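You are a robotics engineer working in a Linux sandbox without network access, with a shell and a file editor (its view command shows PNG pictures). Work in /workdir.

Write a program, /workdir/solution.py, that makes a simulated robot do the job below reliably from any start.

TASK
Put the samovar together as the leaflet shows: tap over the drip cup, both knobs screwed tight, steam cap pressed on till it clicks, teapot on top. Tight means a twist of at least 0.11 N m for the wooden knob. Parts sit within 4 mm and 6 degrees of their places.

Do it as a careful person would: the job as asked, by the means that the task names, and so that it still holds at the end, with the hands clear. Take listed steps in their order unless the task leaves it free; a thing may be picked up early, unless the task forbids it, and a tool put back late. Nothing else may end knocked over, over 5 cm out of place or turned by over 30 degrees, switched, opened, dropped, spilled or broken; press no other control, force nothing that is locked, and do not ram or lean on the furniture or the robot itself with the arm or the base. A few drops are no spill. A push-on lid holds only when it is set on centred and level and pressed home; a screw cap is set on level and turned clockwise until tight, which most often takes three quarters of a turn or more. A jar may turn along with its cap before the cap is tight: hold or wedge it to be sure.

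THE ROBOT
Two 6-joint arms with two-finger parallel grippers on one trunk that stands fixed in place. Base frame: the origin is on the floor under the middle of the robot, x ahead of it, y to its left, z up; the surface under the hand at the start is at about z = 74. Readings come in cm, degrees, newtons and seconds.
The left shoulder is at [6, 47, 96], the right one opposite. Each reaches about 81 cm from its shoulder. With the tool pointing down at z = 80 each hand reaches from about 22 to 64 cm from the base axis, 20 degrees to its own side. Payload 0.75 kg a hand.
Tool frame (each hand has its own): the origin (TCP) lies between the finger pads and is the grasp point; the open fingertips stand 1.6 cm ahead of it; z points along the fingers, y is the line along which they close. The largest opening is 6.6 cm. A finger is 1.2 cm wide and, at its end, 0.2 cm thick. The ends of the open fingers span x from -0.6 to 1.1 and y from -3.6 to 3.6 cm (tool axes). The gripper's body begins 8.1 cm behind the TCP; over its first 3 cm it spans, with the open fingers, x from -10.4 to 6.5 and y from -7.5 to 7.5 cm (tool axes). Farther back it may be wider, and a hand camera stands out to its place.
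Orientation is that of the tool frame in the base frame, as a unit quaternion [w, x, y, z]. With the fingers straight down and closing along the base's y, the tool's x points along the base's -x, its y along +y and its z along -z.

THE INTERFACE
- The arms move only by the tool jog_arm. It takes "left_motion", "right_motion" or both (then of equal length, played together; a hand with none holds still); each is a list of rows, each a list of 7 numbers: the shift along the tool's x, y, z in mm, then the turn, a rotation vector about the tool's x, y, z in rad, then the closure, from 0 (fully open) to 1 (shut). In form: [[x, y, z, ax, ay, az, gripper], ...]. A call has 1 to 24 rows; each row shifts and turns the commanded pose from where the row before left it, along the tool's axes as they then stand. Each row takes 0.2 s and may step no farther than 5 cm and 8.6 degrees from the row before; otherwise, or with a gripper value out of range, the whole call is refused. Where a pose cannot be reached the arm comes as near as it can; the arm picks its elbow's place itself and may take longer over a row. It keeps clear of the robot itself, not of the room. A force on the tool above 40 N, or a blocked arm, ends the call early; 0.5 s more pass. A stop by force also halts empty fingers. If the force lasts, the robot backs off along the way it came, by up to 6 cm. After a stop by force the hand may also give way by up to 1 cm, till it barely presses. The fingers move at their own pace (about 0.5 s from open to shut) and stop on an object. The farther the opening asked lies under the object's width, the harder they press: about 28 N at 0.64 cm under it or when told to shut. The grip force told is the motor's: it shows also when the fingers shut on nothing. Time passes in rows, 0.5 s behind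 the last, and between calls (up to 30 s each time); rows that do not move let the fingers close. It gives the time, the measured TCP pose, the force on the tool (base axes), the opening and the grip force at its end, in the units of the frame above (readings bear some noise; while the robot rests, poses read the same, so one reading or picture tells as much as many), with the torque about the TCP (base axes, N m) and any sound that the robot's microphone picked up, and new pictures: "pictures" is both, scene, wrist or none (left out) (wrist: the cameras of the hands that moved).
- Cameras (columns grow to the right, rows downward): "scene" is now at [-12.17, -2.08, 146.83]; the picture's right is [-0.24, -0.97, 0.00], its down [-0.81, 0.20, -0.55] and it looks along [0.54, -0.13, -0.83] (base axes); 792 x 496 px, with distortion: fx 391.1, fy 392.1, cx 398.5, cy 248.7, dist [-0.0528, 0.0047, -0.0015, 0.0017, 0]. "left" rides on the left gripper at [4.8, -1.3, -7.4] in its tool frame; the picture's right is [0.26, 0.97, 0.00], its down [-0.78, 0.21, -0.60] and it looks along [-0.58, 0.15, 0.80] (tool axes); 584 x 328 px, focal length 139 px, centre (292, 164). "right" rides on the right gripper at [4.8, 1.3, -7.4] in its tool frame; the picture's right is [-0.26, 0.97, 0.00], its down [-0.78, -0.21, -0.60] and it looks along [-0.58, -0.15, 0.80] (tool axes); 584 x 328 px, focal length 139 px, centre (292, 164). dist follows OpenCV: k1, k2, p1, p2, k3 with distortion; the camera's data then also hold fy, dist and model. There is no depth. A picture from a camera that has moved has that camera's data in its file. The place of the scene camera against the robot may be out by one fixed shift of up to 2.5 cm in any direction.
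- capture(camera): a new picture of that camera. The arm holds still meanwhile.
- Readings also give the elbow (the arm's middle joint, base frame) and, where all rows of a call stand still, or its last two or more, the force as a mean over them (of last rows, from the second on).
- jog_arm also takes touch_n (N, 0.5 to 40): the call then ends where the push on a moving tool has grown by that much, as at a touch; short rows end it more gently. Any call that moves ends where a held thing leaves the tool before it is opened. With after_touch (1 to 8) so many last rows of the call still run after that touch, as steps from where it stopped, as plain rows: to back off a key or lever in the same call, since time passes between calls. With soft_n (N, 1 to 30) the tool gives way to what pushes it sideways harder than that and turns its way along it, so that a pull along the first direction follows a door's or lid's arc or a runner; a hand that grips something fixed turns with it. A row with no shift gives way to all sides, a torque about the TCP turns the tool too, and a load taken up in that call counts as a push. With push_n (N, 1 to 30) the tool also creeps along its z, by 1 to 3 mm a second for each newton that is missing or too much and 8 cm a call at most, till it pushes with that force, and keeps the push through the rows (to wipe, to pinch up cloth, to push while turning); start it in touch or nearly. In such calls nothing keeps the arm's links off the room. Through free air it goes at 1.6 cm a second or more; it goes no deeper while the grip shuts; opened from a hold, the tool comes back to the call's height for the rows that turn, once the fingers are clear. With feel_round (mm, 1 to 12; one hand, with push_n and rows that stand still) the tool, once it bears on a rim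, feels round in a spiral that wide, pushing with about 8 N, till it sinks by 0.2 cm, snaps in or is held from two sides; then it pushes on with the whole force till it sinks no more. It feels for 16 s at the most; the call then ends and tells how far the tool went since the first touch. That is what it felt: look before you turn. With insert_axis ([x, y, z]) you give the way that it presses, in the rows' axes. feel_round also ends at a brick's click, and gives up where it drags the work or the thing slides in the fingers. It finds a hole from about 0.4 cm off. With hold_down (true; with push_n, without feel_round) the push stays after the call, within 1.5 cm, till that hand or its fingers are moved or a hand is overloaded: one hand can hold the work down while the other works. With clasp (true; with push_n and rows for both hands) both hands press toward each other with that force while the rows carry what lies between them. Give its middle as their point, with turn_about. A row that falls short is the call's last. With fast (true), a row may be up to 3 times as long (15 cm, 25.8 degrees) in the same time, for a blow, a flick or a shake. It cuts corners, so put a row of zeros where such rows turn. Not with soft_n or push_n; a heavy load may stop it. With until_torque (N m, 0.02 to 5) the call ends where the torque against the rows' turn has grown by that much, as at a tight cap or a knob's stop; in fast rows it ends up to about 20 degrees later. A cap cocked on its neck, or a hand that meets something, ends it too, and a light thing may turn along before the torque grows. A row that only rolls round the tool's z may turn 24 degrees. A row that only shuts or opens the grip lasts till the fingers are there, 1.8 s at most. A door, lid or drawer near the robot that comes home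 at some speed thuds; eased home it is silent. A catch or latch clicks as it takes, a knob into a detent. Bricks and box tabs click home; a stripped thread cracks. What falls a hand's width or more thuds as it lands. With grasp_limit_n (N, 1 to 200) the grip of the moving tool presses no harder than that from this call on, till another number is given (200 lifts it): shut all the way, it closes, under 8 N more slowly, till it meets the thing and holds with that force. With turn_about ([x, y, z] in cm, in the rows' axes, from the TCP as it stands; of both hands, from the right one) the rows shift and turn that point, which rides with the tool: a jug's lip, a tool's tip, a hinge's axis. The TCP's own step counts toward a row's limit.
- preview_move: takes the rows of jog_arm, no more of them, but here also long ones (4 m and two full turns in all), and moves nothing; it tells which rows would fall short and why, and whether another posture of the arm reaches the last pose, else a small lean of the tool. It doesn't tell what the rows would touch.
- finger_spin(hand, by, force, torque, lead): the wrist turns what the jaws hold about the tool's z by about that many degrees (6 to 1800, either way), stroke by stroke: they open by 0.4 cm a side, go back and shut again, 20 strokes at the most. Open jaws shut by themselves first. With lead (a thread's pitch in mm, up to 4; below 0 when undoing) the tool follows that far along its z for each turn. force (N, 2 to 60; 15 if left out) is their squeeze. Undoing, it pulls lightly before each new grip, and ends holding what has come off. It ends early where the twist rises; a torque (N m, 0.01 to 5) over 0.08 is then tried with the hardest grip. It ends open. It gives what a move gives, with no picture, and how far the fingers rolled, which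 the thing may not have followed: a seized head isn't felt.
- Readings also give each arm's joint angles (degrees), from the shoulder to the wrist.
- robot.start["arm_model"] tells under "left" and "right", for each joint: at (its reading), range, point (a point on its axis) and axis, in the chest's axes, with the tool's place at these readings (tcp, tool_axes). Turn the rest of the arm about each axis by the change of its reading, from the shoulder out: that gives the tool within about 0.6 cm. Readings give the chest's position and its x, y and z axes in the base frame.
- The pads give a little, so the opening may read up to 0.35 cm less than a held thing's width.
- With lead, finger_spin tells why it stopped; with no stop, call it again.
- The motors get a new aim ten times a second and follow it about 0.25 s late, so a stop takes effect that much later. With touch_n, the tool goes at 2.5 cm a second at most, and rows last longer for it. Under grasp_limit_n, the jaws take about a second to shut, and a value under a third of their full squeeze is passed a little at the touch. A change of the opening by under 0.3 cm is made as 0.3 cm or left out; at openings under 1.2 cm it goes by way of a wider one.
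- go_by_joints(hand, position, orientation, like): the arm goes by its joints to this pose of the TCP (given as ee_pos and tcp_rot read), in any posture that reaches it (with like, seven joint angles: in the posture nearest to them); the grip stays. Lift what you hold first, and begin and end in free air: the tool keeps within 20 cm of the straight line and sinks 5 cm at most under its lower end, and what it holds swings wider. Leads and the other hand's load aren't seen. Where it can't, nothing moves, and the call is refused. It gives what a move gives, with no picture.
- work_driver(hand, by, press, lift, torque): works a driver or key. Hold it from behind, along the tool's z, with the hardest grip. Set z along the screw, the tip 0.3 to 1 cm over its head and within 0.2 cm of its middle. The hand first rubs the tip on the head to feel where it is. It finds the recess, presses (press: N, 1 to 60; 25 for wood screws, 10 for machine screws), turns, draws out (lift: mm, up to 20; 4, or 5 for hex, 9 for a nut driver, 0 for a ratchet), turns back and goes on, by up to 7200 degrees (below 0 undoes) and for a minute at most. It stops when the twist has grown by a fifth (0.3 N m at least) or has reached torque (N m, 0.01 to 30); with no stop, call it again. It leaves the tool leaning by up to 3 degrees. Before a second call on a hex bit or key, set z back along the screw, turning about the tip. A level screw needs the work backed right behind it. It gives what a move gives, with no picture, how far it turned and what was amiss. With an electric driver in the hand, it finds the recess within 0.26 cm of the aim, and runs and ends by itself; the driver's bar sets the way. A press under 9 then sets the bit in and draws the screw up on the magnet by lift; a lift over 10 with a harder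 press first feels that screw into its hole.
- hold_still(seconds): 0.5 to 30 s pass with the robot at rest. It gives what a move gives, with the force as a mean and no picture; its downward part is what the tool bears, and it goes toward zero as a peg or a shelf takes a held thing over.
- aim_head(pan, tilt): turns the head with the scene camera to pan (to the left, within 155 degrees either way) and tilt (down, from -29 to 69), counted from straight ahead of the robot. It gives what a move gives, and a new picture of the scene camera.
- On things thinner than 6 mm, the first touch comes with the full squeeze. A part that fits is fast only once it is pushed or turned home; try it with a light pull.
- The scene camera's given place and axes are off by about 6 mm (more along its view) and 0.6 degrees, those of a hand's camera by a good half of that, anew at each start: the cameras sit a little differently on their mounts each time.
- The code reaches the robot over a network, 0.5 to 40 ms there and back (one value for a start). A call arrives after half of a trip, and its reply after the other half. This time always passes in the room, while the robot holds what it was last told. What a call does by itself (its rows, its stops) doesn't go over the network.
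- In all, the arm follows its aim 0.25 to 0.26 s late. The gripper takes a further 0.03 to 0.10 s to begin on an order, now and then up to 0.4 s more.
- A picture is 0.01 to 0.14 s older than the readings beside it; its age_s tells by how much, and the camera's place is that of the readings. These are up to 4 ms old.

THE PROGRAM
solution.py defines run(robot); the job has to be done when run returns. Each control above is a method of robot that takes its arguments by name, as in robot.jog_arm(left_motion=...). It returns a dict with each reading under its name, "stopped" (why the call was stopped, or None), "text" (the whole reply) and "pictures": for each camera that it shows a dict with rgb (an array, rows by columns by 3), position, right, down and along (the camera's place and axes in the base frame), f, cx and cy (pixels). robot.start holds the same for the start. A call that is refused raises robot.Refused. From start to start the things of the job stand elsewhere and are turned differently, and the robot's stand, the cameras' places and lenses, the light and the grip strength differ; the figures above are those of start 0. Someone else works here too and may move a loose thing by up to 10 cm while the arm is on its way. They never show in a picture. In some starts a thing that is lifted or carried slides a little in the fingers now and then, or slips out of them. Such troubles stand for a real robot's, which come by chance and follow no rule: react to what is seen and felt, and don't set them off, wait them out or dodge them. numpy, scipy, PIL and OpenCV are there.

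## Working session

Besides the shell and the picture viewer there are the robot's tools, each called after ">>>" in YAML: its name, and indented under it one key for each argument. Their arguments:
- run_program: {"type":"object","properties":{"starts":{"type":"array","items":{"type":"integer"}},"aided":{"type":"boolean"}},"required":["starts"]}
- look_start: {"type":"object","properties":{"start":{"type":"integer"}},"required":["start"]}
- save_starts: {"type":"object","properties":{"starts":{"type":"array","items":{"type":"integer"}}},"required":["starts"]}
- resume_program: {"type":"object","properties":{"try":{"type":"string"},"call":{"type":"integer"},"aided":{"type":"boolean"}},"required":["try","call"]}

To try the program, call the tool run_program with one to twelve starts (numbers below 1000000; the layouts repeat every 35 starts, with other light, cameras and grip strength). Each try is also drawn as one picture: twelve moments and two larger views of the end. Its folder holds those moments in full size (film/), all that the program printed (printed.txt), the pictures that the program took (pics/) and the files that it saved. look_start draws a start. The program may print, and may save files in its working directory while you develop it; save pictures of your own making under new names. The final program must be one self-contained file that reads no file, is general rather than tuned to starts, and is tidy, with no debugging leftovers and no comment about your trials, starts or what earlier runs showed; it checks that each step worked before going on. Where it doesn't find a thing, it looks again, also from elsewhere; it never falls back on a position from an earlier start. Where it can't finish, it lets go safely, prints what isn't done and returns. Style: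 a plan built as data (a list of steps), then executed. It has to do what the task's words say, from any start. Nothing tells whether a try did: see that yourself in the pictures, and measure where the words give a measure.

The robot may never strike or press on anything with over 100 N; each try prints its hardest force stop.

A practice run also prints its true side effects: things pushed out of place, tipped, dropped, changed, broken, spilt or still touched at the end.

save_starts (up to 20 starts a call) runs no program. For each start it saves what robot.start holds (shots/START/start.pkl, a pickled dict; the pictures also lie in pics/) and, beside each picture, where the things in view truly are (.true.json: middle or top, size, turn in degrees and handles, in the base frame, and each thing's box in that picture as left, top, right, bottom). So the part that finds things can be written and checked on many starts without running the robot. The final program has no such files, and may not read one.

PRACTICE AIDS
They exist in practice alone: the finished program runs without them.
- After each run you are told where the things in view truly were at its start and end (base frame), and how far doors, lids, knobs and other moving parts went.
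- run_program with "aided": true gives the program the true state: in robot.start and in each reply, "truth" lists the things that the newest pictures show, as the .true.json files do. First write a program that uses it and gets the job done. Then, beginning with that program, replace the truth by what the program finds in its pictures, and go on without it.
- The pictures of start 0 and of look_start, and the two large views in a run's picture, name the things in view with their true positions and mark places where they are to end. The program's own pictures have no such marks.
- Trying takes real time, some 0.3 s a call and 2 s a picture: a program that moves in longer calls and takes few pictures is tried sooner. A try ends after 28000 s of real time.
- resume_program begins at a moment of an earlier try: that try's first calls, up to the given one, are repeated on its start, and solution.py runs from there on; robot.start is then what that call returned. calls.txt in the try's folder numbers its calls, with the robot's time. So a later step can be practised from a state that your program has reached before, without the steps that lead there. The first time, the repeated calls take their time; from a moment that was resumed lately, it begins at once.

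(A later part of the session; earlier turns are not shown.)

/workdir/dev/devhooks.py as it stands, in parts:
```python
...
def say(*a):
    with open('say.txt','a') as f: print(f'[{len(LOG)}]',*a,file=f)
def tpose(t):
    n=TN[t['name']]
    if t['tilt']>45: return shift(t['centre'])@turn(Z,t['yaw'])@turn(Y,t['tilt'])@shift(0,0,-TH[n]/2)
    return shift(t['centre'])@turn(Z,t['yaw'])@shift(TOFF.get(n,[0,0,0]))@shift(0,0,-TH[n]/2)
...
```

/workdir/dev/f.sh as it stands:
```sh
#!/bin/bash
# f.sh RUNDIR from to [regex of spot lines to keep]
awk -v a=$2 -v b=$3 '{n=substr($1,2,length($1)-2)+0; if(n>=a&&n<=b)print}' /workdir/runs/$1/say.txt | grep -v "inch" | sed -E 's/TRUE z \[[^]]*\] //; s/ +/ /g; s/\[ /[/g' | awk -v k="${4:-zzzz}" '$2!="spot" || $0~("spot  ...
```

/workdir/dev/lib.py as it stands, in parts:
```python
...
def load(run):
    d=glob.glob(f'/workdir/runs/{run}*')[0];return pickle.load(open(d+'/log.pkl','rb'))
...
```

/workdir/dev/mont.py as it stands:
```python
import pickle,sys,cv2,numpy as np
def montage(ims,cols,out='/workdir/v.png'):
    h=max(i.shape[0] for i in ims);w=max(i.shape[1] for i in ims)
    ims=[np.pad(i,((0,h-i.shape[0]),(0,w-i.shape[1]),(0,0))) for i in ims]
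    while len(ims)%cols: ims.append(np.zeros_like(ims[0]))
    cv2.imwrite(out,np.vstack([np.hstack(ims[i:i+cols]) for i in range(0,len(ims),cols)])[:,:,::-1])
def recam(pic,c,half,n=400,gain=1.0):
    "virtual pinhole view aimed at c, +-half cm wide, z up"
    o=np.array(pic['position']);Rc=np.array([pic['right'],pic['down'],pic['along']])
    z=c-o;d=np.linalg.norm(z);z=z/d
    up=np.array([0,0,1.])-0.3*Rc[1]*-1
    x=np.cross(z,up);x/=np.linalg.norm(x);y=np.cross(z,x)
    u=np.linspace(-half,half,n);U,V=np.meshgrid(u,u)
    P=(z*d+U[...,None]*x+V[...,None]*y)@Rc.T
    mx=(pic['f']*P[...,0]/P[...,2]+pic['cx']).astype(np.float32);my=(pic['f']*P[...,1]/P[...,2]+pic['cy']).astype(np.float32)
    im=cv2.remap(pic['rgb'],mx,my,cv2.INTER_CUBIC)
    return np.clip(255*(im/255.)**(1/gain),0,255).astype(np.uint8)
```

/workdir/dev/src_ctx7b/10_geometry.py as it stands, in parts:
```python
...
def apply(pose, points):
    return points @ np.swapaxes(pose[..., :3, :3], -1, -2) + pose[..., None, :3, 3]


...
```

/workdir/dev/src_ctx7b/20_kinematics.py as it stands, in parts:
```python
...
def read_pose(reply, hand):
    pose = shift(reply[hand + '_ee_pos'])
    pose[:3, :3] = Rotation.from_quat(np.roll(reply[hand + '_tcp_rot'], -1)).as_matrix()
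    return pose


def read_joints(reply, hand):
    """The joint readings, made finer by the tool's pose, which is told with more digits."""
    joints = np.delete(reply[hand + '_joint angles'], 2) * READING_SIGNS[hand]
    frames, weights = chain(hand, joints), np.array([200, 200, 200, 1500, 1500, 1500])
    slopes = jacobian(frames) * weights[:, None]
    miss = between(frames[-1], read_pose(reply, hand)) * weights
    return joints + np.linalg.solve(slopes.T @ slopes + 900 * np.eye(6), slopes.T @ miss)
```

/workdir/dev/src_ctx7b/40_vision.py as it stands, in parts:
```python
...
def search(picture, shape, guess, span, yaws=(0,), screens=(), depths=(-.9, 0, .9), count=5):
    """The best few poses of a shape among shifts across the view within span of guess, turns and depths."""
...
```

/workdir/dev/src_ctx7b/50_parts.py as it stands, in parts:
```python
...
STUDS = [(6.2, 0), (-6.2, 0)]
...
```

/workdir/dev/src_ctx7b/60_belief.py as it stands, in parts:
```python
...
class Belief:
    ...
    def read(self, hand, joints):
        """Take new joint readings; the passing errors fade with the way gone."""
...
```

```bash
cd /workdir/dev; cat views.py; cat src/30_marks.py src/40_vision.py
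```

```text
# views.py RUN call[:name] ... : raw picture (call) or overlay (call:name)
exec(open('lib.py').read())
L,V=load(sys.argv[1]);ims=[]
for a in sys.argv[2:]:
    i,_,n=a.partition(':');i=int(i)
    vs=[v for v in V if v[0]==i and (not n or v[1].startswith(n) or v[1].endswith(n))]
    r=L[i-1][2];h=vs[0][2].split()[0] if vs else list(r['pictures'])[0]
    if not n:
        im=r['pictures'][h]['rgb'];im=np.clip(255*(im/255.)**.75,0,255).astype(np.uint8);ims+=[cv2.resize(im[:300,0:300],(300,300)),im[:300,284:584]] if h!='scene' else [im[100:400,100:400],im[100:400,400:700]];continue
    _,name,camera,cp,pose,others,good,share=vs[-1];p=Picture(r['pictures'][h],cp)
    if h!='scene':
        M=mounts(V,0);mask(p,cp@inv(M[h]),r[h+'_width'])
    im=overlay(p,PARTS[name].shape,pose,300,[(PARTS[n].shape,g) for n,g in others]);cv2.putText(im,f'{i} {name} {share:.2f}',(2,12),0,.45,(255,255,255));ims.append(im)
montage(ims,4)
# ---------------------------------------------------------------- marks
# A mark is a run of points on a part's edge. Each row holds a point, the edge's direction, the way
# outward across it, the side from which it shows, and the tint in which the inside exceeds the outside.

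BRIGHT, DARK, WARM, COOL, BROWN, LINE, GLINT = range(7)
TINTS = np.array([[.4, .4, .2], [-.2, -.6, -.2], [.9, -.4, -.5], [-.9, .4, .5], [.5, -1, 0], [.4, .4, .2], [-.3, -.3, -.4]])


def mark(points, along, outward, facing, tint):
    columns = [np.broadcast_to(column, points.shape) for column in (points, along, outward, facing)]
    return np.hstack(columns + [np.full((len(points), 1), tint)])


def ring(radius, z, tint, side=0, at=(0, 0)):
    """A level circle, seen all round (side 0) or only on its near (1) or far (-1) side."""
    angles = np.linspace(0, 2 * np.pi, int(16 + 10 * radius), endpoint=False)
    out = np.c_[np.cos(angles), np.sin(angles), 0 * angles]
    return mark(out * radius + [*at, z], np.cross(Z, out), out, side * out if side else Z, tint)


def line(start, end, outward, tint, facing=(0, 0, 0), pitch=.4):
    start, end = np.array(start, float), np.array(end, float)
    count = int(np.ceil(norm(end - start) / pitch)) + 1
    points = np.linspace(start, end, count + 2)[1:-1]
    return mark(points, unit(end - start), np.array(outward, float), np.array(facing, float), tint)


def outline(profile, tint, eye, frame=np.eye(4), ends=True):
    """The outline of a body turned from (radius, z) points, rising, about the z of frame."""
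    eye = apply(inv(frame), eye[None])[0]
    rows, faces = [np.zeros((0, 13))], [(0, -1)]
    for (r0, z0), (r1, z1) in zip(profile, profile[1:]):
        flare = (r1 - r0) / (z1 - z0)
        faces.append((1, -flare))
        cosine = (r0 + flare * (eye[2] - z0)) / max(np.hypot(*eye[:2]), 1e-6)
        if abs(cosine) < .97:
            for angle in np.arctan2(eye[1], eye[0]) + np.array([1, -1]) * np.arccos(cosine):
                out = np.array([np.cos(angle), np.sin(angle), 0])
                rows.append(line(out * r0 + Z * z0, out * r1 + Z * z1, out - flare * Z, tint, pitch=.2 + r0 / 12))
    faces.append((0, 1))
    for (radius, z), below, above in list(zip(profile, faces, faces[1:]))[slice(None) if ends else slice(1, -1)]:
        if below[0] * above[1] > below[1] * above[0]:
            edge = ring(radius, z, tint)
            normals = [unit(edge[:, 6:9] * out + Z * up) for out, up in (below, above)]
            shown = [((eye - edge[:, :3]) * normal).sum(1) > 0 for normal in normals]
            edge[:, 6:9], edge[:, 9:12] = normals[0] + normals[1], 0
            rows.append(edge[shown[0] != shown[1]])
    rows = np.vstack(rows)
    rows[:, :12] = (rows[:, :12].reshape(-1, 3) @ frame[:3, :3].T).reshape(-1, 12)
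    rows[:, :3] += frame[:3, 3]
    return rows


def rod(start, end, radius, tint, eye):
    """The two flanks of a round rod."""
    start, end = np.array(start, float), np.array(end, float)
    side = unit(np.cross(end - start, eye - start))
    return np.vstack([line(start + radius * out, end + radius * out, out, tint) for out in (side, -side)])


def hidden(points, eye, drums):
    """Which points lie behind or in upright drums (x, y, radius, bottom, top) as seen from eye."""
    out = np.zeros(len(points), bool)
    ray = eye - points
    rise = np.where(abs(ray[:, 2]) < 1e-6, 1e-6, ray[:, 2])
    flat = np.maximum((ray[:, :2] ** 2).sum(1), 1e-9)
    for x, y, radius, bottom, top in drums:
        cuts = (np.array([[bottom], [top]]) - points[:, 2]) / rise
        first, last = np.maximum(cuts.min(0), 0), np.minimum(cuts.max(0), 1)
        offset = points[:, :2] - (x, y)
        nearest = np.clip(-(offset * ray[:, :2]).sum(1) / flat, first, np.maximum(first, last))
        out |= (first < last) & (norm(offset + nearest[:, None] * ray[:, :2], axis=1) < radius)
    return out
# ---------------------------------------------------------------- vision

ROUNDS = ((5, 1.5), (3, 1.), (2, .7), (1.5, .7), (1.5, .7))  # pixels of reach and blur in each round of a fit


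class Picture:
    """A camera's picture with the camera's pose (x right, y down, z along)."""

    def __init__(self, data, pose=None):
        self.rgb = np.asarray(data['rgb'], np.float32)
        self.focal = np.array([data['f'], data.get('fy', data['f'])])
        self.centre = np.array([data['cx'], data['cy']], float)
        self.dist = np.array(data.get('dist', np.zeros(5)), float)
        if pose is None:
            pose = np.eye(4)
            pose[:3, :3] = Rotation.from_matrix(np.c_[data['right'], data['down'], data['along']]).as_matrix()
            pose[:3, 3] = data['position']
        self.pose = pose
        self.free = np.ones(self.rgb.shape[:2], np.uint8)
        self.blurred, self.camera = {}, None

    def project(self, points):
        local = (points - self.pose[:3, 3]) @ self.pose[:3, :3]
        flat = local[..., :2] / np.maximum(local[..., 2:], .05)
        if self.dist.any():
            k1, k2, p1, p2, k3 = self.dist
            x, y = np.moveaxis(np.clip(flat, -2, 2), -1, 0)
            square = x * x + y * y
            gain = 1 + square * (k1 + square * (k2 + square * k3))
            flat = np.stack([x * gain + 2 * p1 * x * y + p2 * (square + 2 * x * x),
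                             y * gain + 2 * p2 * x * y + p1 * (square + 2 * y * y)], -1)
        return flat * self.focal + self.centre - .5

    def on_level(self, pixels, z):
        """Where the rays through pixels meet the level z."""
        pixels = np.asarray(pixels, float).reshape(-1, 1, 2)
        flat = cv2.undistortPoints((pixels + .5 - self.centre) / self.focal, np.eye(3), self.dist)[:, 0]
        rays = np.c_[flat, np.ones(len(flat))] @ self.pose[:3, :3].T
        return self.pose[:3, 3] + rays * (z - self.pose[2, 3]) / np.minimum(rays[:, 2:], -1e-3)

    def sees(self, pixels):
        height, width = self.free.shape
        column, row = np.moveaxis(np.rint(np.clip(pixels, -9, 9999)).astype(int), -1, 0)
        inside = (column > 1) & (column < width - 2) & (row > 1) & (row < height - 2)
        return inside & (self.free[row * inside, column * inside] > 0)

    def colours(self, pixels, blur):
        if blur not in self.blurred:
            self.blurred[blur] = cv2.GaussianBlur(self.rgb, (0, 0), blur)
        grid = pixels.reshape(-1, pixels.shape[-2], 2).astype(np.float32)
        pieces = [cv2.remap(self.blurred[blur], grid[i:i + 30000], None, cv2.INTER_LINEAR,
                            borderMode=cv2.BORDER_REPLICATE) for i in range(0, len(grid), 30000)]
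        return np.vstack(pieces).reshape(pixels.shape[:-1] + (3,))

    def response(self, pixels, normals, tints, blur):
        """How strongly the picture shows each mark at pixels (mark, trial, 2)."""
        reach = normals[:, None] * max(blur, .9)
        weights = TINTS[tints][:, None]
        inner, outer = ((self.colours(pixels + sign * reach, blur) * weights).sum(-1) for sign in (-1, 1))
        out = inner - outer
        thin = tints >= LINE
        if thin.any():
            inner, middle, outer = ((self.colours(pixels[thin] + k * reach[thin], blur) * weights[thin]).sum(-1)
                                    for k in (-1.7, 0, 1.7))
            out[thin] = (inner + outer - 2 * middle - .5 * abs(inner - outer)) * blur * 1.5
        return out


def placed_marks(picture, shape, pose, screens=()):
    """A shape's marks that should show: base points, pixels, outward normals in the picture and tints."""
    eye = apply(inv(pose), picture.pose[None, :3, 3])[0]
    marks = shape.marks(eye)
    marks = marks[((eye - marks[:, :3]) * marks[:, 9:12]).sum(1) >= 0]
    marks = marks[~hidden(marks[:, :3], eye, shape.opaque)]
    points = apply(pose, marks[:, :3])
    pixels = picture.project(points)
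    keep = picture.sees(pixels)
    for other, other_pose in screens:
        back = inv(other_pose)
        keep &= ~hidden(apply(back, points), apply(back, picture.pose[None, :3, 3])[0], other.screen)
    marks, points, pixels = marks[keep], points[keep], pixels[keep]
    along, outward = (picture.project(points + .02 * marks[:, k:k + 3] @ pose[:3, :3].T) - pixels for k in (3, 6))
    normals = unit(along[:, ::-1] * [1, -1])
    normals *= np.where((normals * outward).sum(1) < 0, -1, 1)[:, None]
    return points, pixels, normals, marks[:, 12].astype(int)


def edge_offsets(picture, pixels, normals, tints, reach, blur):
    """How far along its normal each mark's edge lies, in pixels, and how plain it is (0 to 1)."""
    trials = np.arange(-reach - .5, reach + .6, .5)
    strength = picture.response(pixels[:, None] + normals[:, None] * trials[:, None], normals, tints, blur)
    peak = (strength[:, 1:-1] >= strength[:, :-2]) & (strength[:, 1:-1] > strength[:, 2:])
    merit = np.where(peak, strength[:, 1:-1], 0) * np.exp(-(trials[1:-1] / reach) ** 2)
    best = merit.argmax(1) + 1
    before, top, after = (strength[np.arange(len(best)), best + k] for k in (-1, 0, 1))
    offsets = trials[best] + .25 * np.clip((before - after) / np.minimum(before - 2 * top + after, -1e-6), -2, 2)
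    return offsets, np.clip((top - 3) / 9, 0, 1) * (merit.max(1) > 0)


def pixel_slopes(picture, points, normals, origin):
    """How each mark moves along its normal for a nudge of the part about origin."""
    pixels = picture.project(points)
    slopes = np.stack([((picture.project(points + .01 * axis) - pixels) * normals).sum(1) / .01
                       for axis in np.eye(3)], 1)
    return np.hstack([slopes, np.cross(points - origin, slopes)])


def refine(picture, shape, pose, prior, doubt, screens=(), rounds=ROUNDS):
    """Fit a shape to the picture's edges, starting at pose and held by a prior with covariance doubt.

    Returns the pose, the picture's information about it, the share of marks found and their number.
    """
    stiffness = inv(doubt)
    for reach, blur in rounds:
        points, pixels, normals, tints = placed_marks(picture, shape, pose, screens)
        if len(points) < 8:
            return pose, np.zeros((6, 6)), 0., 0
        offsets, plain = edge_offsets(picture, pixels, normals, tints, reach, blur)
        slopes = pixel_slopes(picture, points, normals, pose[:3, 3])
        pull, step, misses = between(pose, prior), np.zeros(6), offsets * .4
        for _ in range(5):
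            weights = plain / (1 + (misses / (.3 * reach)) ** 2) ** 2 / (.5 + .1 * reach ** 2)
            information = slopes.T * weights @ slopes
            step = np.linalg.solve(information + stiffness, slopes.T * weights @ offsets + stiffness @ pull)
            misses = offsets - slopes @ step
        pose = nudge(pose, step)
    found = plain * np.exp(-(misses / .8) ** 2)
    return pose, information, found.mean(), len(points)


def best_turn(picture, shape, pose, swing, screens=()):
    """The pose, turned about its own axis by up to swing (rad), whose marks show best."""
    def votes(turned):
        _, pixels, normals, tints = placed_marks(picture, shape, turned, screens)
        return (np.tanh(picture.response(pixels[:, None], normals, tints, .7) / 15) - .25).sum() if len(pixels) else 0

    return max(pose @ turn(Z, np.degrees(np.linspace(-swing, swing, 2 * int(swing * shape.radius / .2) + 3))), key=votes)


def search(picture, shape, guess, span, yaws=(0,), screens=(), depths=(-.9, 0, .9), count=5):
    """The best few poses of a shape among shifts across the view within span of guess, turns and depths."""
    sight = guess[:3, 3] + shape.height * guess[:3, 2] - picture.pose[:3, 3]
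    pitch = 1.6 * norm(sight) / picture.focal[0]
    steps = np.arange(-np.ceil(span / pitch), np.ceil(span / pitch) + 1) * pitch
    across = unit(np.cross(picture.pose[:3, 1], sight))
    shifts = (steps[:, None, None] * across + steps[:, None] * np.cross(unit(sight), across)).reshape(-1, 3)
    found = []
    for yaw, depth in itertools.product(yaws, depths):
        pose = nudge(guess, np.r_[depth * unit(sight), 0, 0, np.radians(yaw)])
        points, _, normals, tints = placed_marks(picture, shape, pose, screens)
        if len(points) < 8:
            continue
        pick = slice(None, None, len(points) // 120 + 1)
        pixels = picture.project(points[pick, None] + shifts)
        merit = np.tanh(picture.response(pixels, normals[pick], tints[pick], 1.5) / 20) * picture.sees(pixels)
        merit = merit.mean(0).reshape(len(steps), -1).astype(np.float32)
        peaks = np.flatnonzero(merit == cv2.dilate(merit, np.ones((5, 5))))
        found += [(merit.flat[k], shift(shifts[k]) @ pose) for k in peaks[np.argsort(-merit.flat[peaks])[:3]]]
    return [pose for _, pose in sorted(found, key=lambda item: -item[0])[:count]]
```

```bash
cd /workdir/dev; cat > zoom.py <<'E'
# zoom.py RUN call:cx:cy:half ... raw crops of wrist pictures
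exec(open('lib.py').read())
ims=[];cache={}
for a in sys.argv[1:]:
    run,i,*b=a.split(':')
    if run not in cache: cache={run:load(run)[0]}
    r=cache[run][int(i)-1][2];h=list(r['pictures'])[0];cx,cy,s=map(int,b) if b else (292,170,40)
    im=r['pictures'][h]['rgb'][max(cy-s,0):cy+s,max(cx-s,0):cx+s];im=np.clip(255*(im/255.)**.8,0,255).astype(np.uint8)
    im=cv2.resize(im,(300,300),interpolation=cv2.INTER_CUBIC);cv2.putText(im,a,(2,12),0,.45,(255,255,255));ims.append(im)
montage(ims,4)
E
python3 zoom.py 027_start113:742 027_start113:746 027_start113:825 027_start113:893 027_start101:749 027_start110:741 027_start110:828 027_start110:830
```

```text
(no output)
```

View /workdir/v.png

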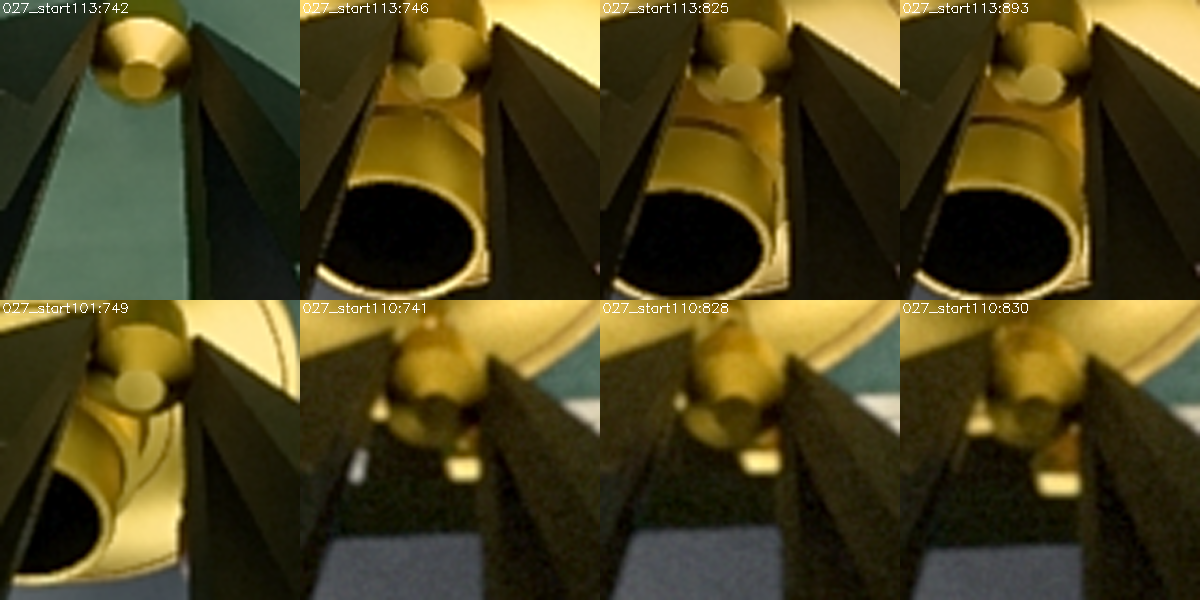

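```bash
cd /workdir/dev; cat > sw.py <<'E'
import glob,re,sys
import numpy as np
for d in sorted(glob.glob('/workdir/runs/'+sys.argv[1]+'_*')):
    try: T=open(d+'/say.txt').read().split('\n')
    except: continue
    for i,l in enumerate(T):
        m=re.match(r'\[(\d+)\]\s+spot (.{11}) ok  d(\d+) sh([\d.]+) n(\d+)/(\d+) sur\S+ \[([^]]*)\] \[([^]]*)\] (?:true-fit \[([^]]*)\] yaw (\S+) tilt (\S+))?',l)
        if m and i and re.match(r'\[%s\]\s+spot %s BAD'%(m[1],m[2]),T[i-1]) and 'steam' not in l:
            prev=[x for x in T[max(0,i-12):i] if x.startswith('[%s]'%m[1]) and m[2] in x and 'spot' in x]
            tf=re.search(r'true-fit \[([^]]*)\]',prev[0])
            print(d[-8:],m[1],m[2],'d',m[3],'sh',re.search(r'sh(\S+)',prev[0])[1],m[4],'n',m[6],'tries',len(prev),np.array(m[7].split(),float),np.array(m[8].split(),float).round(),'tf0',tf and ' '.join(tf[1].split()),'tf',m[9] and ' '.join(m[9].split()),'tilt',m[11])
E
python3 sw.py "02[4567]" | cut -c1-170
```

```text
_start70 82 first knob  d 12 sh 0.40 0.77 n 36 tries 2 [-0.01 -0.16 -1.24] [22. 14.  1.] tf0 -3.02 0.36 0.08 tf -2.94 0.38 1.35 tilt 92
_start70 338 tap key     d 15 sh 0.32 0.61 n 53 tries 2 [-0.   -0.6   0.04] [-12.  -1.   3.] tf0 -0.75 0.1 0.12 tf -0.78 0.75 0.08 tilt 1
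start113 329 urn         d 30 sh 0.27 0.81 n 292 tries 1 [ 4.37  0.2  -0.01] [ 0. -1.  1.] tf0 1.78 0.04 -0.18 tf 0.41 -0.41 0.03 tilt 0
start113 384 tap key     d 14 sh 0.35 0.63 n 21 tries 1 [-0.05 -0.21  0.39] [-4. -0. -0.] tf0 0.41 -0.11 0.03 tf 0.39 -0.02 -0.38 tilt 1
```

```bash
cd /workdir/dev; s=102; grep "STEP\|TROUBLE" ../runs/027_start$s/say.txt | cut -c1-90 | tail -n 14; a=$(grep -m1 "STEP first" ../runs/027_start$s/say.txt | cut -d'[' -f2 | cut -d']' -f1); b=$(grep -m1 "not get tight" ../runs/027_start$s/say.txt | cut -d'[' -f2 | cut -d']' -f1); ./f.sh 027_start$s $a $((b+12)) "first|ring" 170 | awk '/in hand/{p=1} p' | head -70
```

```text
[326] STEP tap key t 557.8
[362] STEP ring lid t 610.6
[405] STEP first knob t 667.7
[697] TROUBLE the first knob does not get tight
[699] STEP first knob t 982.2
[702] TROUBLE no way leads the first knob to its seat
[702] STEP first knob t 988.9
[702] TROUBLE no way leads the first knob to its seat
[702] STEP first knob t 988.9
[702] TROUBLE no way leads the first knob to its seat
[702] STEP first knob t 988.9
[702] TROUBLE no way leads the first knob to its seat
[702] STEP first knob t 988.9
[702] TROUBLE no way leads the first knob to its seat
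[421] in hand [0.15 0.03 0.09 -0.39 -0.05 0.03] c [47.2, 46.8, 78.7] tilt 0 yaw 48.0 belief-err [0.33 -0.14 -0.02]
[426] spot ring lid ok d19 sh0.84 n149/145 sur0.8 [-0.08 0.1 -0.02] [-0.1 0.2 0.7] true-fit [-0.27 0.14 -0.02] yaw 0 tilt 0
[426] spot first knob BAD d11 sh0.40 n41/41 sur0.1 [-0.02 0.01 0.04] [-0.1 0.4 -0. ] true-fit [-0.25 0.23 0.16] yaw 174 tilt 1
[426] spot first knob BAD d11 sh0.40 n41/41 sur0.1 [-0.02 0.01 0.06] [-0.3 0.6 -0. ] true-fit [-0.24 0.22 0.14] yaw 174 tilt 1
[426] spot first knob BAD d11 sh0.43 n55/41 sur0.6 [0.38 0.52 0.32] [10.5 -8.6 -1.1] true-fit [-0.65 -0.28 -0.12] yaw 176 tilt 1
[426] UNSEEN in hand first knob
[428] spot ring lid ok d17 sh0.84 n118/117 sur0.1 [-0.04 0.03 -0.02] [-0. 0.2 -0. ] true-fit [-0.29 0.17 -0.02] yaw 1 tilt 0
[428] spot first knob ok d12 sh0.46 n41/41 sur0.1 [-0.02 -0.04 -0.01] [-0.3 0.4 0. ] true-fit [-0.26 0.24 0.11] yaw 174 tilt 1
[431] dip 0.2 0.17 F -0.6
[432] dip 0.4 0.18 F 0.48
[433] dip 0.6 0.28 F -0.31
[434] dip 0.8 0.34 F 1.01
[435] dip 1.0 0.64 F 1.12
[436] dip 1.2 0.66 F 8.85
[437] dip 1.4 0.65 F 5.64
[438] dip 1.6 0.65 F 8.94
[438] poke [0.55 0.24] True [0.67 0.12 0.03 0.21 0.38 -0.11] c [41.3, 6.6, 95.4] tilt 1 yaw -163.0 belief-err [0.29 -0.22 -0.13]
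[440] spot ring lid ok d17 sh0.80 n116/116 sur0.3 [-0. 0.02 0.06] [-0.1 0.2 0.2] true-fit [-0.32 0.17 -0.09] yaw -0 tilt 0
[440] spot first knob ok d11 sh0.52 n39/39 sur0.4 [-0.03 -0.03 -0.04] [-0.5 0.8 -0. ] true-fit [-0.18 0.26 0.01] yaw 174 tilt 1
[442] dip 0.2 0.14 F -0.39
[443] dip 0.4 0.15 F 0.13
[444] dip 0.6 0.47 F -0.79
[445] dip 0.8 0.48 F 0.78
[446] dip 1.0 0.55 F 0.68
[447] dip 1.2 0.77 F 5.29
[448] dip 1.4 0.76 F 2.75
[449] dip 1.6 0.77 F 5.48
[450] dip 1.8 0.77 F 7.06
[450] poke [0. 0.] True [0.13 -0.14 0.09 -0.34 -0.02 -0.08] c [40.8, 6.3, 95.2] tilt 0 yaw -165.0 belief-err [0.25 -0.17 0.11]
[450] sunk 0.07
[457] dip 0.2 0.00 F -1.02
[458] dip 0.4 0.09 F 0.21
[459] dip 0.6 0.19 F -0.07
[460] dip 0.8 0.32 F 0.9
[461] dip 1.0 0.53 F 1.1
[462] dip 1.2 0.53 F 2.22
[463] dip 1.4 0.54 F 8.32
[463] poke [0. 0.] True [0.12 -0.17 0.1 -0.61 -0.46 0.03] c [40.8, 6.3, 95.2] tilt 0 yaw -165.0 belief-err [0.24 -0.2 0.12]
[463] sunk 0.05
[476] dip 0.2 -0.08 F -1.27
[477] dip 0.4 0.06 F -0.35
[478] dip 0.6 0.50 F -1.57
[479] dip 0.8 0.69 F 1.29
[480] dip 1.0 0.69 F 3.18
[481] dip 1.2 0.69 F 3.69
[482] dip 1.4 0.69 F 2.92
[483] dip 1.6 0.69 F 4.3
[484] dip 1.8 0.69 F 6.99
[485] dip 2.0 0.73 F 8.84
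[485] poke [0.27 0. ] True [0.42 -0.01 0.04 -0.19 0.02 0.12] c [41.1, 6.4, 95.2] tilt 1 yaw -166.0 belief-err [0.24 -0.14 0.05]
[485] sunk 0.11
[487] TURN 89 0.04 0.000 [-1.1, -0.8, -2.5] [0.36 -0.11 3.74]
[493] TURN 429 0.01 0.000 [-3.0, 0.0, 1.1] [0.2 -0.17 3.79]
[499] TURN 769 0.0 0.007 [3.3, -1.3, 2.9] [1.54 0.83 4.01]
[505] TURN 1109 -0.01 -0.005 [3.5, -1.1, 2.0] [1.42 0.37 4.26]
[511] TURN 1449 -0.01 -0.007 [-3.1, 3.7, -1.9] [0.99 0.01 4.19]
[517] TURN 1789 0.0 -0.007 [0.6, 0.2, -0.1] [0.89 0.04 3.75]
[523] TURN 1950 -0.04 -0.017 [-1.4, 0.8, -0.2] [0.91 0.05 3.85]
[697] TROUBLE the first knob does not get tight
[699] STEP first knob t 982.2
[702] spot ring lid BAD d73 sh0.03 n308/309 sur0.0 [0.01 0.01 0.01] [-0. 0. -0.] true-fit [12.28 -8.32 -5.15] yaw 4 tilt 12
[702] find first knob
[702] locate 0.51 0.39 [53.97 -18.19 74. ]
[702] locate 0.59 0.48 [53.89 -18.24 75.26]
[702] spot first knob ok d99 sh0.47 n81/81 sur0.0 [0.09 0.04 -0. ] [-0. 0. -0.8] true-fit [-0.68 16.3 11.94] yaw -34 tilt 12
[702] twin first knob 6.347772129558979
[702] TROUBLE no way leads the first knob to its seat
[702] STEP first knob t 988.9
[702] TROUBLE no way leads the first knob to its seat
[702] STEP first knob t 988.9
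```

```bash
cd /workdir/dev; cat > pk.py <<'E'
# knob pokes: truth vs stud
exec(open('lib.py').read())
import re
for d in sorted(glob.glob('/workdir/runs/'+sys.argv[1]+'*')):
    try: L,V=pickle.load(open(d+'/log.pkl','rb'))
    except: continue
    step=None
    T=open(d+'/say.txt').read().split('\n')
    for k,l in enumerate(T):
        m=re.match(r'\[(\d+)\] LEG (.*?) (left|right) cost \S+ (\w+)',l)
        if m: step=m[2] if m[4]=='True' else None;h=m[3];z0=None
        m=re.match(r'\[(\d+)\]\s+poke \[([^]]*)\] \w+ \[([^]]*)\]',l)
        if m and step and 'knob' in step:
            r=L[int(m[1])-1][2];tr=r['truth']
            lid=[tpose(t) for t in tr if t['name']=='ring lid']
            if not lid: continue
            st=apply(lid[0],np.array([[*STUDS[step[0]=='s'],1.8]]))[0]
            kn=min([t for t in tr if t['name']=='wooden knob'],key=lambda t:norm(np.array(t['centre'])-st))
            zt=read_pose(r,h)[2,3];z0=z0 or zt
            print(d[-3:],m[1],step[:3],'true off',np.array(kn['centre'])-st-[0,0,1.8],'bel',np.array(m[3].split(),float)[:3],f'dz {z0-zt:.2f}',T[k+1].split(']')[1].strip()[:9] if 'sunk' in T[k+1] else '',r[h+'_contact_force'])
E
python3 pk.py 027
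```

```text
101 474 fir true off [0.28 0.45 0.  ] bel [0.28 0.51 0.41] dz 0.00  [-1.6, 2.2, 9.9]
101 485 fir true off [ 0.08 -0.05 -0.2 ] bel [ 0.07 -0.07  0.11] dz 0.09 sunk 0.12 [-1.7, 3.5, 7.9]
101 592 sec true off [-0.28 -0.74  0.  ] bel [-0.21 -0.62  0.32] dz 0.00  [-0.6, -0.3, 7.7]
101 602 sec true off [ 0.02 -0.04 -0.2 ] bel [ 0.02 -0.    0.02] dz 0.20 sunk 0.18 [-0.9, 1.8, 9.2]
102 438 fir true off [0.59 0.18 0.  ] bel [0.67 0.12 0.03] dz 0.00  [1.2, -0.2, 9.3]
102 450 fir true off [ 0.09 -0.02 -0.2 ] bel [ 0.13 -0.14  0.09] dz 0.08 sunk 0.07 [-3.2, 3.1, 6.7]
102 463 fir true off [ 0.04 -0.02 -0.2 ] bel [ 0.12 -0.17  0.1 ] dz 0.06 sunk 0.05 [-3.5, 4.1, 4.7]
102 485 fir true off [ 0.09 -0.02 -0.2 ] bel [ 0.42 -0.01  0.04] dz 0.11 sunk 0.11 [-4.4, 2.6, 9.8]
104 405 fir true off [ 0.16 -0.72  0.  ] bel [ 0.1  -0.58  0.1 ] dz 0.00  [0.5, 1.2, 8.3]
104 417 fir true off [-0.04 -0.02 -0.2 ] bel [-0.1  -0.05  0.01] dz 0.14 sunk 0.15 [-3.8, -4.2, 7.7]
104 528 sec true off [0.02 0.6  0.  ] bel [0.1  0.55 0.04] dz 0.00  [-1.7, 2.7, 8.5]
104 540 sec true off [ 0.02  0.   -0.2 ] bel [ 0.04 -0.01  0.03] dz 0.16 sunk 0.15 [-5.2, 5.9, 7.4]
109 484 fir true off [ 0.25 -0.39  0.  ] bel [ 0.36 -0.44  0.11] dz 0.00  [-0.3, 0.7, 8.6]
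109 493 fir true off [ 0.03 -0.02 -0.2 ] bel [ 0.01 -0.09  0.07] dz 0.12 sunk 0.12 [1.1, -2.7, 12.3]
109 627 sec true off [-0.43  0.42  0.  ] bel [-0.31  0.36  0.03] dz 0.00  [0.3, 2.1, 8.9]
109 636 sec true off [-0.03 -0.08 -0.2 ] bel [-0.01 -0.01  0.01] dz 0.18 sunk 0.18 [-2.9, 3.8, 8.9]
110 476 fir true off [ 0.28 -0.54  0.  ] bel [ 0.25 -0.48  0.11] dz 0.00  [-0.8, -1.7, 8.0]
110 490 fir true off [-0.01  0.03 -0.2 ] bel [-0.14  0.03  0.06] dz 0.12 sunk 0.12 [-2.2, -2.4, 8.4]
110 598 sec true off [-0.2   0.61  0.  ] bel [-0.05  0.54  0.13] dz 0.00  [-3.4, 2.9, 6.6]
110 609 sec true off [ 0.    0.01 -0.2 ] bel [ 0.11 -0.11  0.  ] dz 0.19 sunk 0.19 [-1.7, 3.9, 8.3]
113 476 fir true off [-0.17  0.72  0.  ] bel [0.03 0.66 0.1 ] dz 0.00  [-2.8, 2.9, 6.2]
113 486 fir true off [ 0.03  0.02 -0.2 ] bel [ 0.11  0.02 -0.  ] dz 0.20 sunk 0.20 [-4.4, 4.6, 9.1]
113 599 sec true off [ 0.09 -0.8   0.  ] bel [ 0.14 -0.74 -0.  ] dz 0.00  [0.7, -1.8, 10.2]
113 611 sec true off [-0.02 -0.   -0.2 ] bel [ 0.07 -0.14  0.05] dz 0.14 sunk 0.14 [-1.0, -0.3, 6.3]
117 453 fir true off [-0.5  -0.73  0.  ] bel [-0.42 -0.73  0.12] dz 0.00  [-2.9, -3.6, 11.3]
117 462 fir true off [-0.1   0.07 -0.2 ] bel [-0.03 -0.03  0.  ] dz 0.19 sunk 0.18 [-3.2, -5.5, 8.2]
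117 595 sec true off [0.41 0.69 0.  ] bel [ 0.4   0.56 -0.01] dz 0.00  [-4.1, 5.1, 9.4]
117 611 sec true off [ 0.   -0.07 -0.2 ] bel [-0.05 -0.01  0.04] dz 0.14 sunk 0.14 [-2.6, 2.2, 8.8]
```

```bash
cd /workdir/dev; cat > pk2.py <<'E'
exec(open('lib.py').read())
L,V=load(sys.argv[1]);h=sys.argv[2]
for i in range(int(sys.argv[3]),int(sys.argv[4]),int(sys.argv[5]) if len(sys.argv)>5 else 1):
    c,a,r=L[i-1];tr=r['truth'];g=lambda n:[t for t in tr if t['name']==n]
    lid=g('ring lid')[0];kn=min(g('wooden knob'),key=lambda t:norm(np.array(t['centre'])-r[h+'_ee_pos']));u=g('samovar urn')[0]
    j=read_joints(r,h)
    print(i,r[h+'_ee_pos'],'j6 %.0f'%j[5],'lag',(j-r['aims'][h])[:5].round(1),'w',r[h+'_width'],'F',r[h+'_contact_force'],'knob',kn['centre'],kn['tilt'],kn['yaw'],'lid',lid['centre'],lid['tilt'],lid['yaw'],'urn',u['tilt'],r['stopped'] or '')
E
python3 pk2.py 027_start102 left 484 506 | sed 's/ \+/ /g'
```

```text
484 [41.07, 6.45, 96.64] j6 81 lag [-0.7 0.3 -0.5 -0.3 0.4] w 2.32 F [-4.5, 3.6, 6.6] knob [41.0, 6.4, 95.2] 0 -166.0 lid [35.3, 4.0, 93.5] 0 23.0 urn 0 
485 [41.18, 6.46, 96.6] j6 81 lag [-0.7 0.5 -1.2 -0.2 0.8] w 2.32 F [-4.4, 2.6, 9.8] knob [41.1, 6.4, 95.2] 1 -166.0 lid [35.3, 4.0, 93.5] 1 23.0 urn 1 
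486 [41.19, 6.46, 96.59] j6 81 lag [-0.7 0.4 -1.4 -0.2 1. ] w 2.32 F [0.5, -3.2, -0.2] knob [41.1, 6.4, 95.2] 1 -166.0 lid [35.4, 4.0, 93.5] 1 23.0 urn 1 
487 [41.23, 6.51, 96.61] j6 170 lag [-0.7 2. -0.5 -0.4 0.6] w 2.32 F [-1.1, -0.8, -2.5] knob [41.2, 6.2, 95.2] 1 106.0 lid [35.4, 3.9, 93.6] 1 22.0 urn 1 
488 [41.2, 6.53, 96.61] j6 170 lag [-0.7 2. -0.5 -0.4 0.7] w 2.32 F [-2.7, -0.3, -2.7] knob [41.1, 6.2, 95.2] 1 106.0 lid [35.4, 3.9, 93.6] 1 22.0 urn 1 
489 [41.53, 6.81, 96.6] j6 170 lag [-0.3 1.9 -0.4 -0.4 0.6] w 3.32 F [1.4, -3.1, 0.1] knob [40.9, 6.4, 95.2] 0 106.0 lid [35.1, 4.0, 93.5] 0 23.0 urn 0 
490 [41.32, 6.56, 96.64] j6 -170 lag [-0.6 1.9 -0.5 -0.3 0.5] w 3.36 F [2.0, -5.1, 1.6] knob [41.1, 5.6, 95.2] 0 127.0 lid [35.1, 3.9, 93.5] 0 16.0 urn 0 
491 [41.33, 6.53, 96.53] j6 -170 lag [-0.6 1.9 -0.3 -0.3 0.2] w 3.32 F [3.0, -5.6, 2.1] knob [41.1, 5.6, 95.2] 0 127.0 lid [35.1, 3.9, 93.5] 0 16.0 urn 0 
492 [41.28, 6.5, 96.53] j6 -170 lag [-0.7 1.8 -0.3 -0.2 0.3] w 2.32 F [-1.3, -1.4, -0.1] knob [41.3, 5.9, 95.2] 1 131.0 lid [35.4, 4.0, 93.6] 1 18.0 urn 1 
493 [41.08, 6.44, 96.68] j6 169 lag [-0.9 1.8 -0.6 -0.3 0.8] w 2.32 F [-3.0, 0.0, 1.1] knob [41.2, 6.0, 95.2] 2 153.0 lid [35.4, 3.8, 93.7] 2 21.0 urn 1 
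494 [41.06, 6.45, 96.68] j6 169 lag [-0.9 1.8 -0.6 -0.3 0.8] w 2.32 F [-3.6, 1.1, -0.1] knob [41.2, 6.0, 95.2] 2 153.0 lid [35.4, 3.8, 93.7] 1 21.0 urn 1 
495 [41.51, 6.71, 96.64] j6 170 lag [-0.4 1.7 -0.4 -0.2 0.4] w 3.32 F [2.4, -2.7, 0.9] knob [40.9, 6.3, 95.1] 0 153.0 lid [35.1, 4.0, 93.5] 0 21.0 urn 0 
496 [42.22, 7.26, 96.77] j6 -170 lag [ 0.4 1.7 -0.5 0.1 0.4] w 3.32 F [2.2, -0.8, 0.3] knob [46.6, 9.9, 91.5] 47 -143.0 lid [44.4, 3.9, 92.0] 47 81.0 urn 47 
497 [42.23, 7.24, 96.76] j6 -170 lag [ 0.4 1.7 -0.5 0.1 0.3] w 3.32 F [4.9, -3.1, 3.1] knob [46.6, 9.9, 91.5] 47 -143.0 lid [44.4, 3.9, 92.0] 47 81.0 urn 47 
498 [42.26, 7.26, 96.76] j6 -170 lag [ 0.4 1.6 -0.5 0.3 0.3] w 0.0 F [3.4, -1.5, 0.3] knob [47.2, 12.1, 89.5] 55 -137.0 lid [45.9, 6.1, 91.1] 55 90.0 urn 55 
499 [42.42, 7.44, 96.9] j6 170 lag [ 0.7 1.6 -0.8 0.3 0.6] w 0.0 F [3.3, -1.3, 2.9] knob [46.5, 13.4, 89.1] 57 -130.0 lid [46.0, 7.2, 90.8] 57 98.0 urn 57 
500 [42.46, 7.29, 97.27] j6 170 lag [ 0.6 1.6 -1.6 0.2 0.9] w 0.0 F [-1.8, 5.4, -1.0] knob [46.4, 13.6, 88.8] 58 -129.0 lid [46.1, 7.5, 90.7] 58 99.0 urn 58 
501 [42.54, 7.23, 97.47] j6 170 lag [ 0.7 0.8 -0.4 0.2 0.4] w 3.28 F [0.9, 1.2, 1.3] knob [46.1, 12.4, 90.2] 52 -131.0 lid [45.4, 6.1, 91.4] 52 95.0 urn 52 
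502 [42.49, 7.18, 97.46] j6 -170 lag [ 0.7 1.1 -1. 0.1 0.8] w 3.28 F [-0.7, 3.7, 3.0] knob [42.9, 13.9, 90.4] 52 -108.0 lid [44.5, 7.8, 91.5] 52 116.0 urn 52 
503 [42.51, 7.2, 97.46] j6 -170 lag [ 0.7 1.1 -1. 0.2 0.8] w 3.28 F [1.2, 0.9, 2.8] knob [42.9, 14.0, 90.4] 53 -108.0 lid [44.5, 7.9, 91.4] 53 116.0 urn 53 
504 [42.36, 7.02, 97.33] j6 -170 lag [ 0.4 0.9 -0.7 0.3 0.5] w 0.0 F [2.8, -0.7, 1.0] knob [43.1, 15.2, 89.2] 57 -107.0 lid [44.9, 9.3, 90.8] 57 120.0 urn 57 
505 [42.3, 6.98, 97.15] j6 170 lag [ 0.3 1.2 -0.7 0.3 0.6] w 0.0 F [3.5, -1.1, 2.0] knob [43.2, 15.1, 89.1] 57 -109.0 lid [44.9, 9.2, 90.8] 57 118.0 urn 57 
```

```bash
cd /workdir/dev; python3 pk2.py 027_start102 left 444 478 | sed 's/ \+/ /g' | cut -c1-150 | awk 'NR<16 || NR%2==0'
```

```text
444 [40.82, 6.38, 96.93] j6 81 lag [-0.1 1.4 -1. -0. 0.9] w 2.32 F [-3.4, 3.8, -1.1] knob [40.8, 6.4, 95.6] 1 -163.0 lid [34.9, 4.0, 93.5] 0 23.0 urn 
445 [40.84, 6.36, 96.92] j6 81 lag [-0.1 1.2 -0.9 -0. 0.8] w 2.32 F [-0.2, -0.7, 0.4] knob [40.8, 6.4, 95.6] 1 -163.0 lid [34.9, 4.0, 93.5] 0 23.0 urn
446 [40.83, 6.37, 96.85] j6 81 lag [-0.1 1. -0.9 -0. 0.8] w 2.32 F [-0.3, -0.1, 1.0] knob [40.8, 6.4, 95.5] 1 -163.0 lid [34.9, 4.0, 93.5] 0 23.0 urn 
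447 [40.85, 6.37, 96.63] j6 81 lag [-0.1 0.8 -0.5 -0. 0.4] w 2.32 F [1.6, -1.1, 5.4] knob [40.8, 6.3, 95.2] 0 -165.0 lid [35.0, 3.9, 93.5] 0 23.0 urn 
448 [40.86, 6.36, 96.64] j6 81 lag [-0.1 0.9 -1.1 -0. 0.9] w 2.32 F [-2.8, 3.3, 3.0] knob [40.8, 6.3, 95.2] 0 -165.0 lid [35.0, 3.9, 93.5] 0 23.0 urn 
449 [40.87, 6.36, 96.63] j6 81 lag [-0.1 0.7 -1.1 -0. 0.9] w 2.32 F [-3.8, 4.4, 5.9] knob [40.8, 6.3, 95.2] 0 -165.0 lid [35.0, 3.9, 93.5] 0 23.0 urn 
450 [40.87, 6.36, 96.63] j6 81 lag [-0.1 0.5 -1.1 -0. 0.9] w 2.32 F [-3.2, 3.1, 6.7] knob [40.8, 6.3, 95.2] 0 -165.0 lid [35.0, 3.9, 93.5] 0 23.0 urn 
451 [40.73, 6.44, 96.95] j6 81 lag [-0.3 -0.1 -1. 0.4 1.2] w 2.32 F [3.8, -5.9, -0.7] knob [40.7, 6.4, 95.5] 1 -165.0 lid [35.0, 4.0, 93.7] 1 23.0 urn
452 [40.66, 6.42, 97.22] j6 81 lag [-0.3 2.8 -1.3 0.1 0.9] w 2.32 F [0.4, -1.9, -3.0] knob [40.6, 6.4, 95.8] 2 -165.0 lid [35.0, 4.0, 93.8] 2 24.0 urn
453 [40.73, 6.36, 97.06] j6 81 lag [-0.1 2.9 -0.3 0. 0.4] w 2.32 F [3.7, -5.7, 0.4] knob [40.7, 6.3, 95.6] 2 -166.0 lid [35.0, 3.9, 93.7] 2 23.0 urn 0
454 [40.58, 6.54, 97.15] j6 81 lag [-0.3 1.4 0.6 -0.1 0.1] w 2.32 F [4.5, -6.5, -1.0] knob [40.5, 6.5, 95.7] 2 -165.0 lid [34.9, 4.0, 93.8] 2 25.0 urn
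455 [40.76, 6.34, 97.17] j6 81 lag [-0.3 2.8 -0.8 -0.1 0. ] w 2.32 F [-1.7, 0.6, -1.6] knob [40.7, 6.3, 95.7] 2 -165.0 lid [35.1, 3.8, 93.8] 2 24.0 ur
456 [40.7, 6.45, 97.18] j6 81 lag [-0.4 1. 0.4 -0.1 0.5] w 2.32 F [-1.6, 1.7, -2.4] knob [40.6, 6.4, 95.8] 2 -165.0 lid [35.1, 3.9, 93.8] 2 24.0 urn 0
457 [40.73, 6.41, 97.18] j6 81 lag [-0.4 1.9 -0.3 0.1 0.6] w 2.32 F [-0.5, 0.9, -1.0] knob [40.7, 6.4, 95.8] 2 -165.0 lid [35.1, 3.9, 93.8] 2 24.0 urn
458 [40.79, 6.34, 97.09] j6 81 lag [-0.1 0.8 -0.2 -0. 0.3] w 2.32 F [-0.8, 0.5, 0.1] knob [40.7, 6.3, 95.6] 2 -165.0 lid [35.1, 3.8, 93.7] 2 24.0 urn 
459 [40.81, 6.38, 96.99] j6 81 lag [-0.1 0.7 -0.1 -0.1 0.3] w 2.32 F [0.8, 1.1, 0.4] knob [40.7, 6.3, 95.5] 1 -165.0 lid [35.1, 3.8, 93.7] 1 24.0 urn 
461 [40.84, 6.35, 96.66] j6 81 lag [-0.1 0.9 -0.7 -0. 0.7] w 2.32 F [-2.5, 3.1, 1.5] knob [40.8, 6.3, 95.2] 0 -165.0 lid [35.1, 3.8, 93.5] 0 24.0 urn 
463 [40.85, 6.34, 96.65] j6 81 lag [-0.1 0.5 -0.5 -0. 0.6] w 2.32 F [-3.5, 4.1, 4.7] knob [40.8, 6.3, 95.2] 0 -165.0 lid [35.1, 3.8, 93.5] 0 24.0 urn 
465 [40.87, 6.24, 97.33] j6 81 lag [-0.5 1.1 -0.1 -0.4 0.8] w 2.32 F [-1.6, -0.7, -3.2] knob [40.8, 6.2, 95.9] 3 -166.0 lid [35.1, 3.9, 93.9] 3 23.0 u
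467 [40.85, 6.34, 97.13] j6 81 lag [-0.5 1.9 -0.6 0. 0.5] w 2.32 F [-0.9, -2.1, -2.1] knob [40.8, 6.3, 95.7] 2 -166.0 lid [35.1, 3.9, 93.8] 2 23.0 urn
469 [40.85, 6.34, 97.17] j6 81 lag [-0.9 3. -0.3 -0.1 0.7] w 2.32 F [-0.1, -3.7, -3.5] knob [40.8, 6.3, 95.7] 2 -166.0 lid [35.1, 3.9, 93.8] 2 23.0 ur
471 [40.9, 6.29, 97.27] j6 81 lag [-1.2 3. -0.1 -0.2 0.3] w 2.32 F [-1.8, -1.5, -2.2] knob [40.8, 6.3, 95.9] 3 -166.0 lid [35.2, 4.0, 93.9] 3 22.0 urn
473 [40.91, 6.32, 97.22] j6 81 lag [-1.4 2.1 -0.1 -0.2 0.2] w 2.32 F [1.7, -6.2, 0.6] knob [40.8, 6.3, 95.8] 2 -166.0 lid [35.2, 4.0, 93.8] 2 22.0 urn
475 [40.94, 6.47, 97.32] j6 81 lag [-1.5 1.7 0.2 -0.2 -0.2] w 2.32 F [2.2, -6.8, -0.8] knob [40.9, 6.4, 95.9] 2 -166.0 lid [35.2, 4.0, 93.9] 2 24.0 ur
477 [40.9, 6.39, 97.26] j6 81 lag [-0.9 0.9 -0.2 -0.3 0.2] w 2.32 F [-2.6, 0.1, 0.2] knob [40.8, 6.4, 95.9] 2 -166.0 lid [35.2, 3.9, 93.9] 2 23.0 urn 
```

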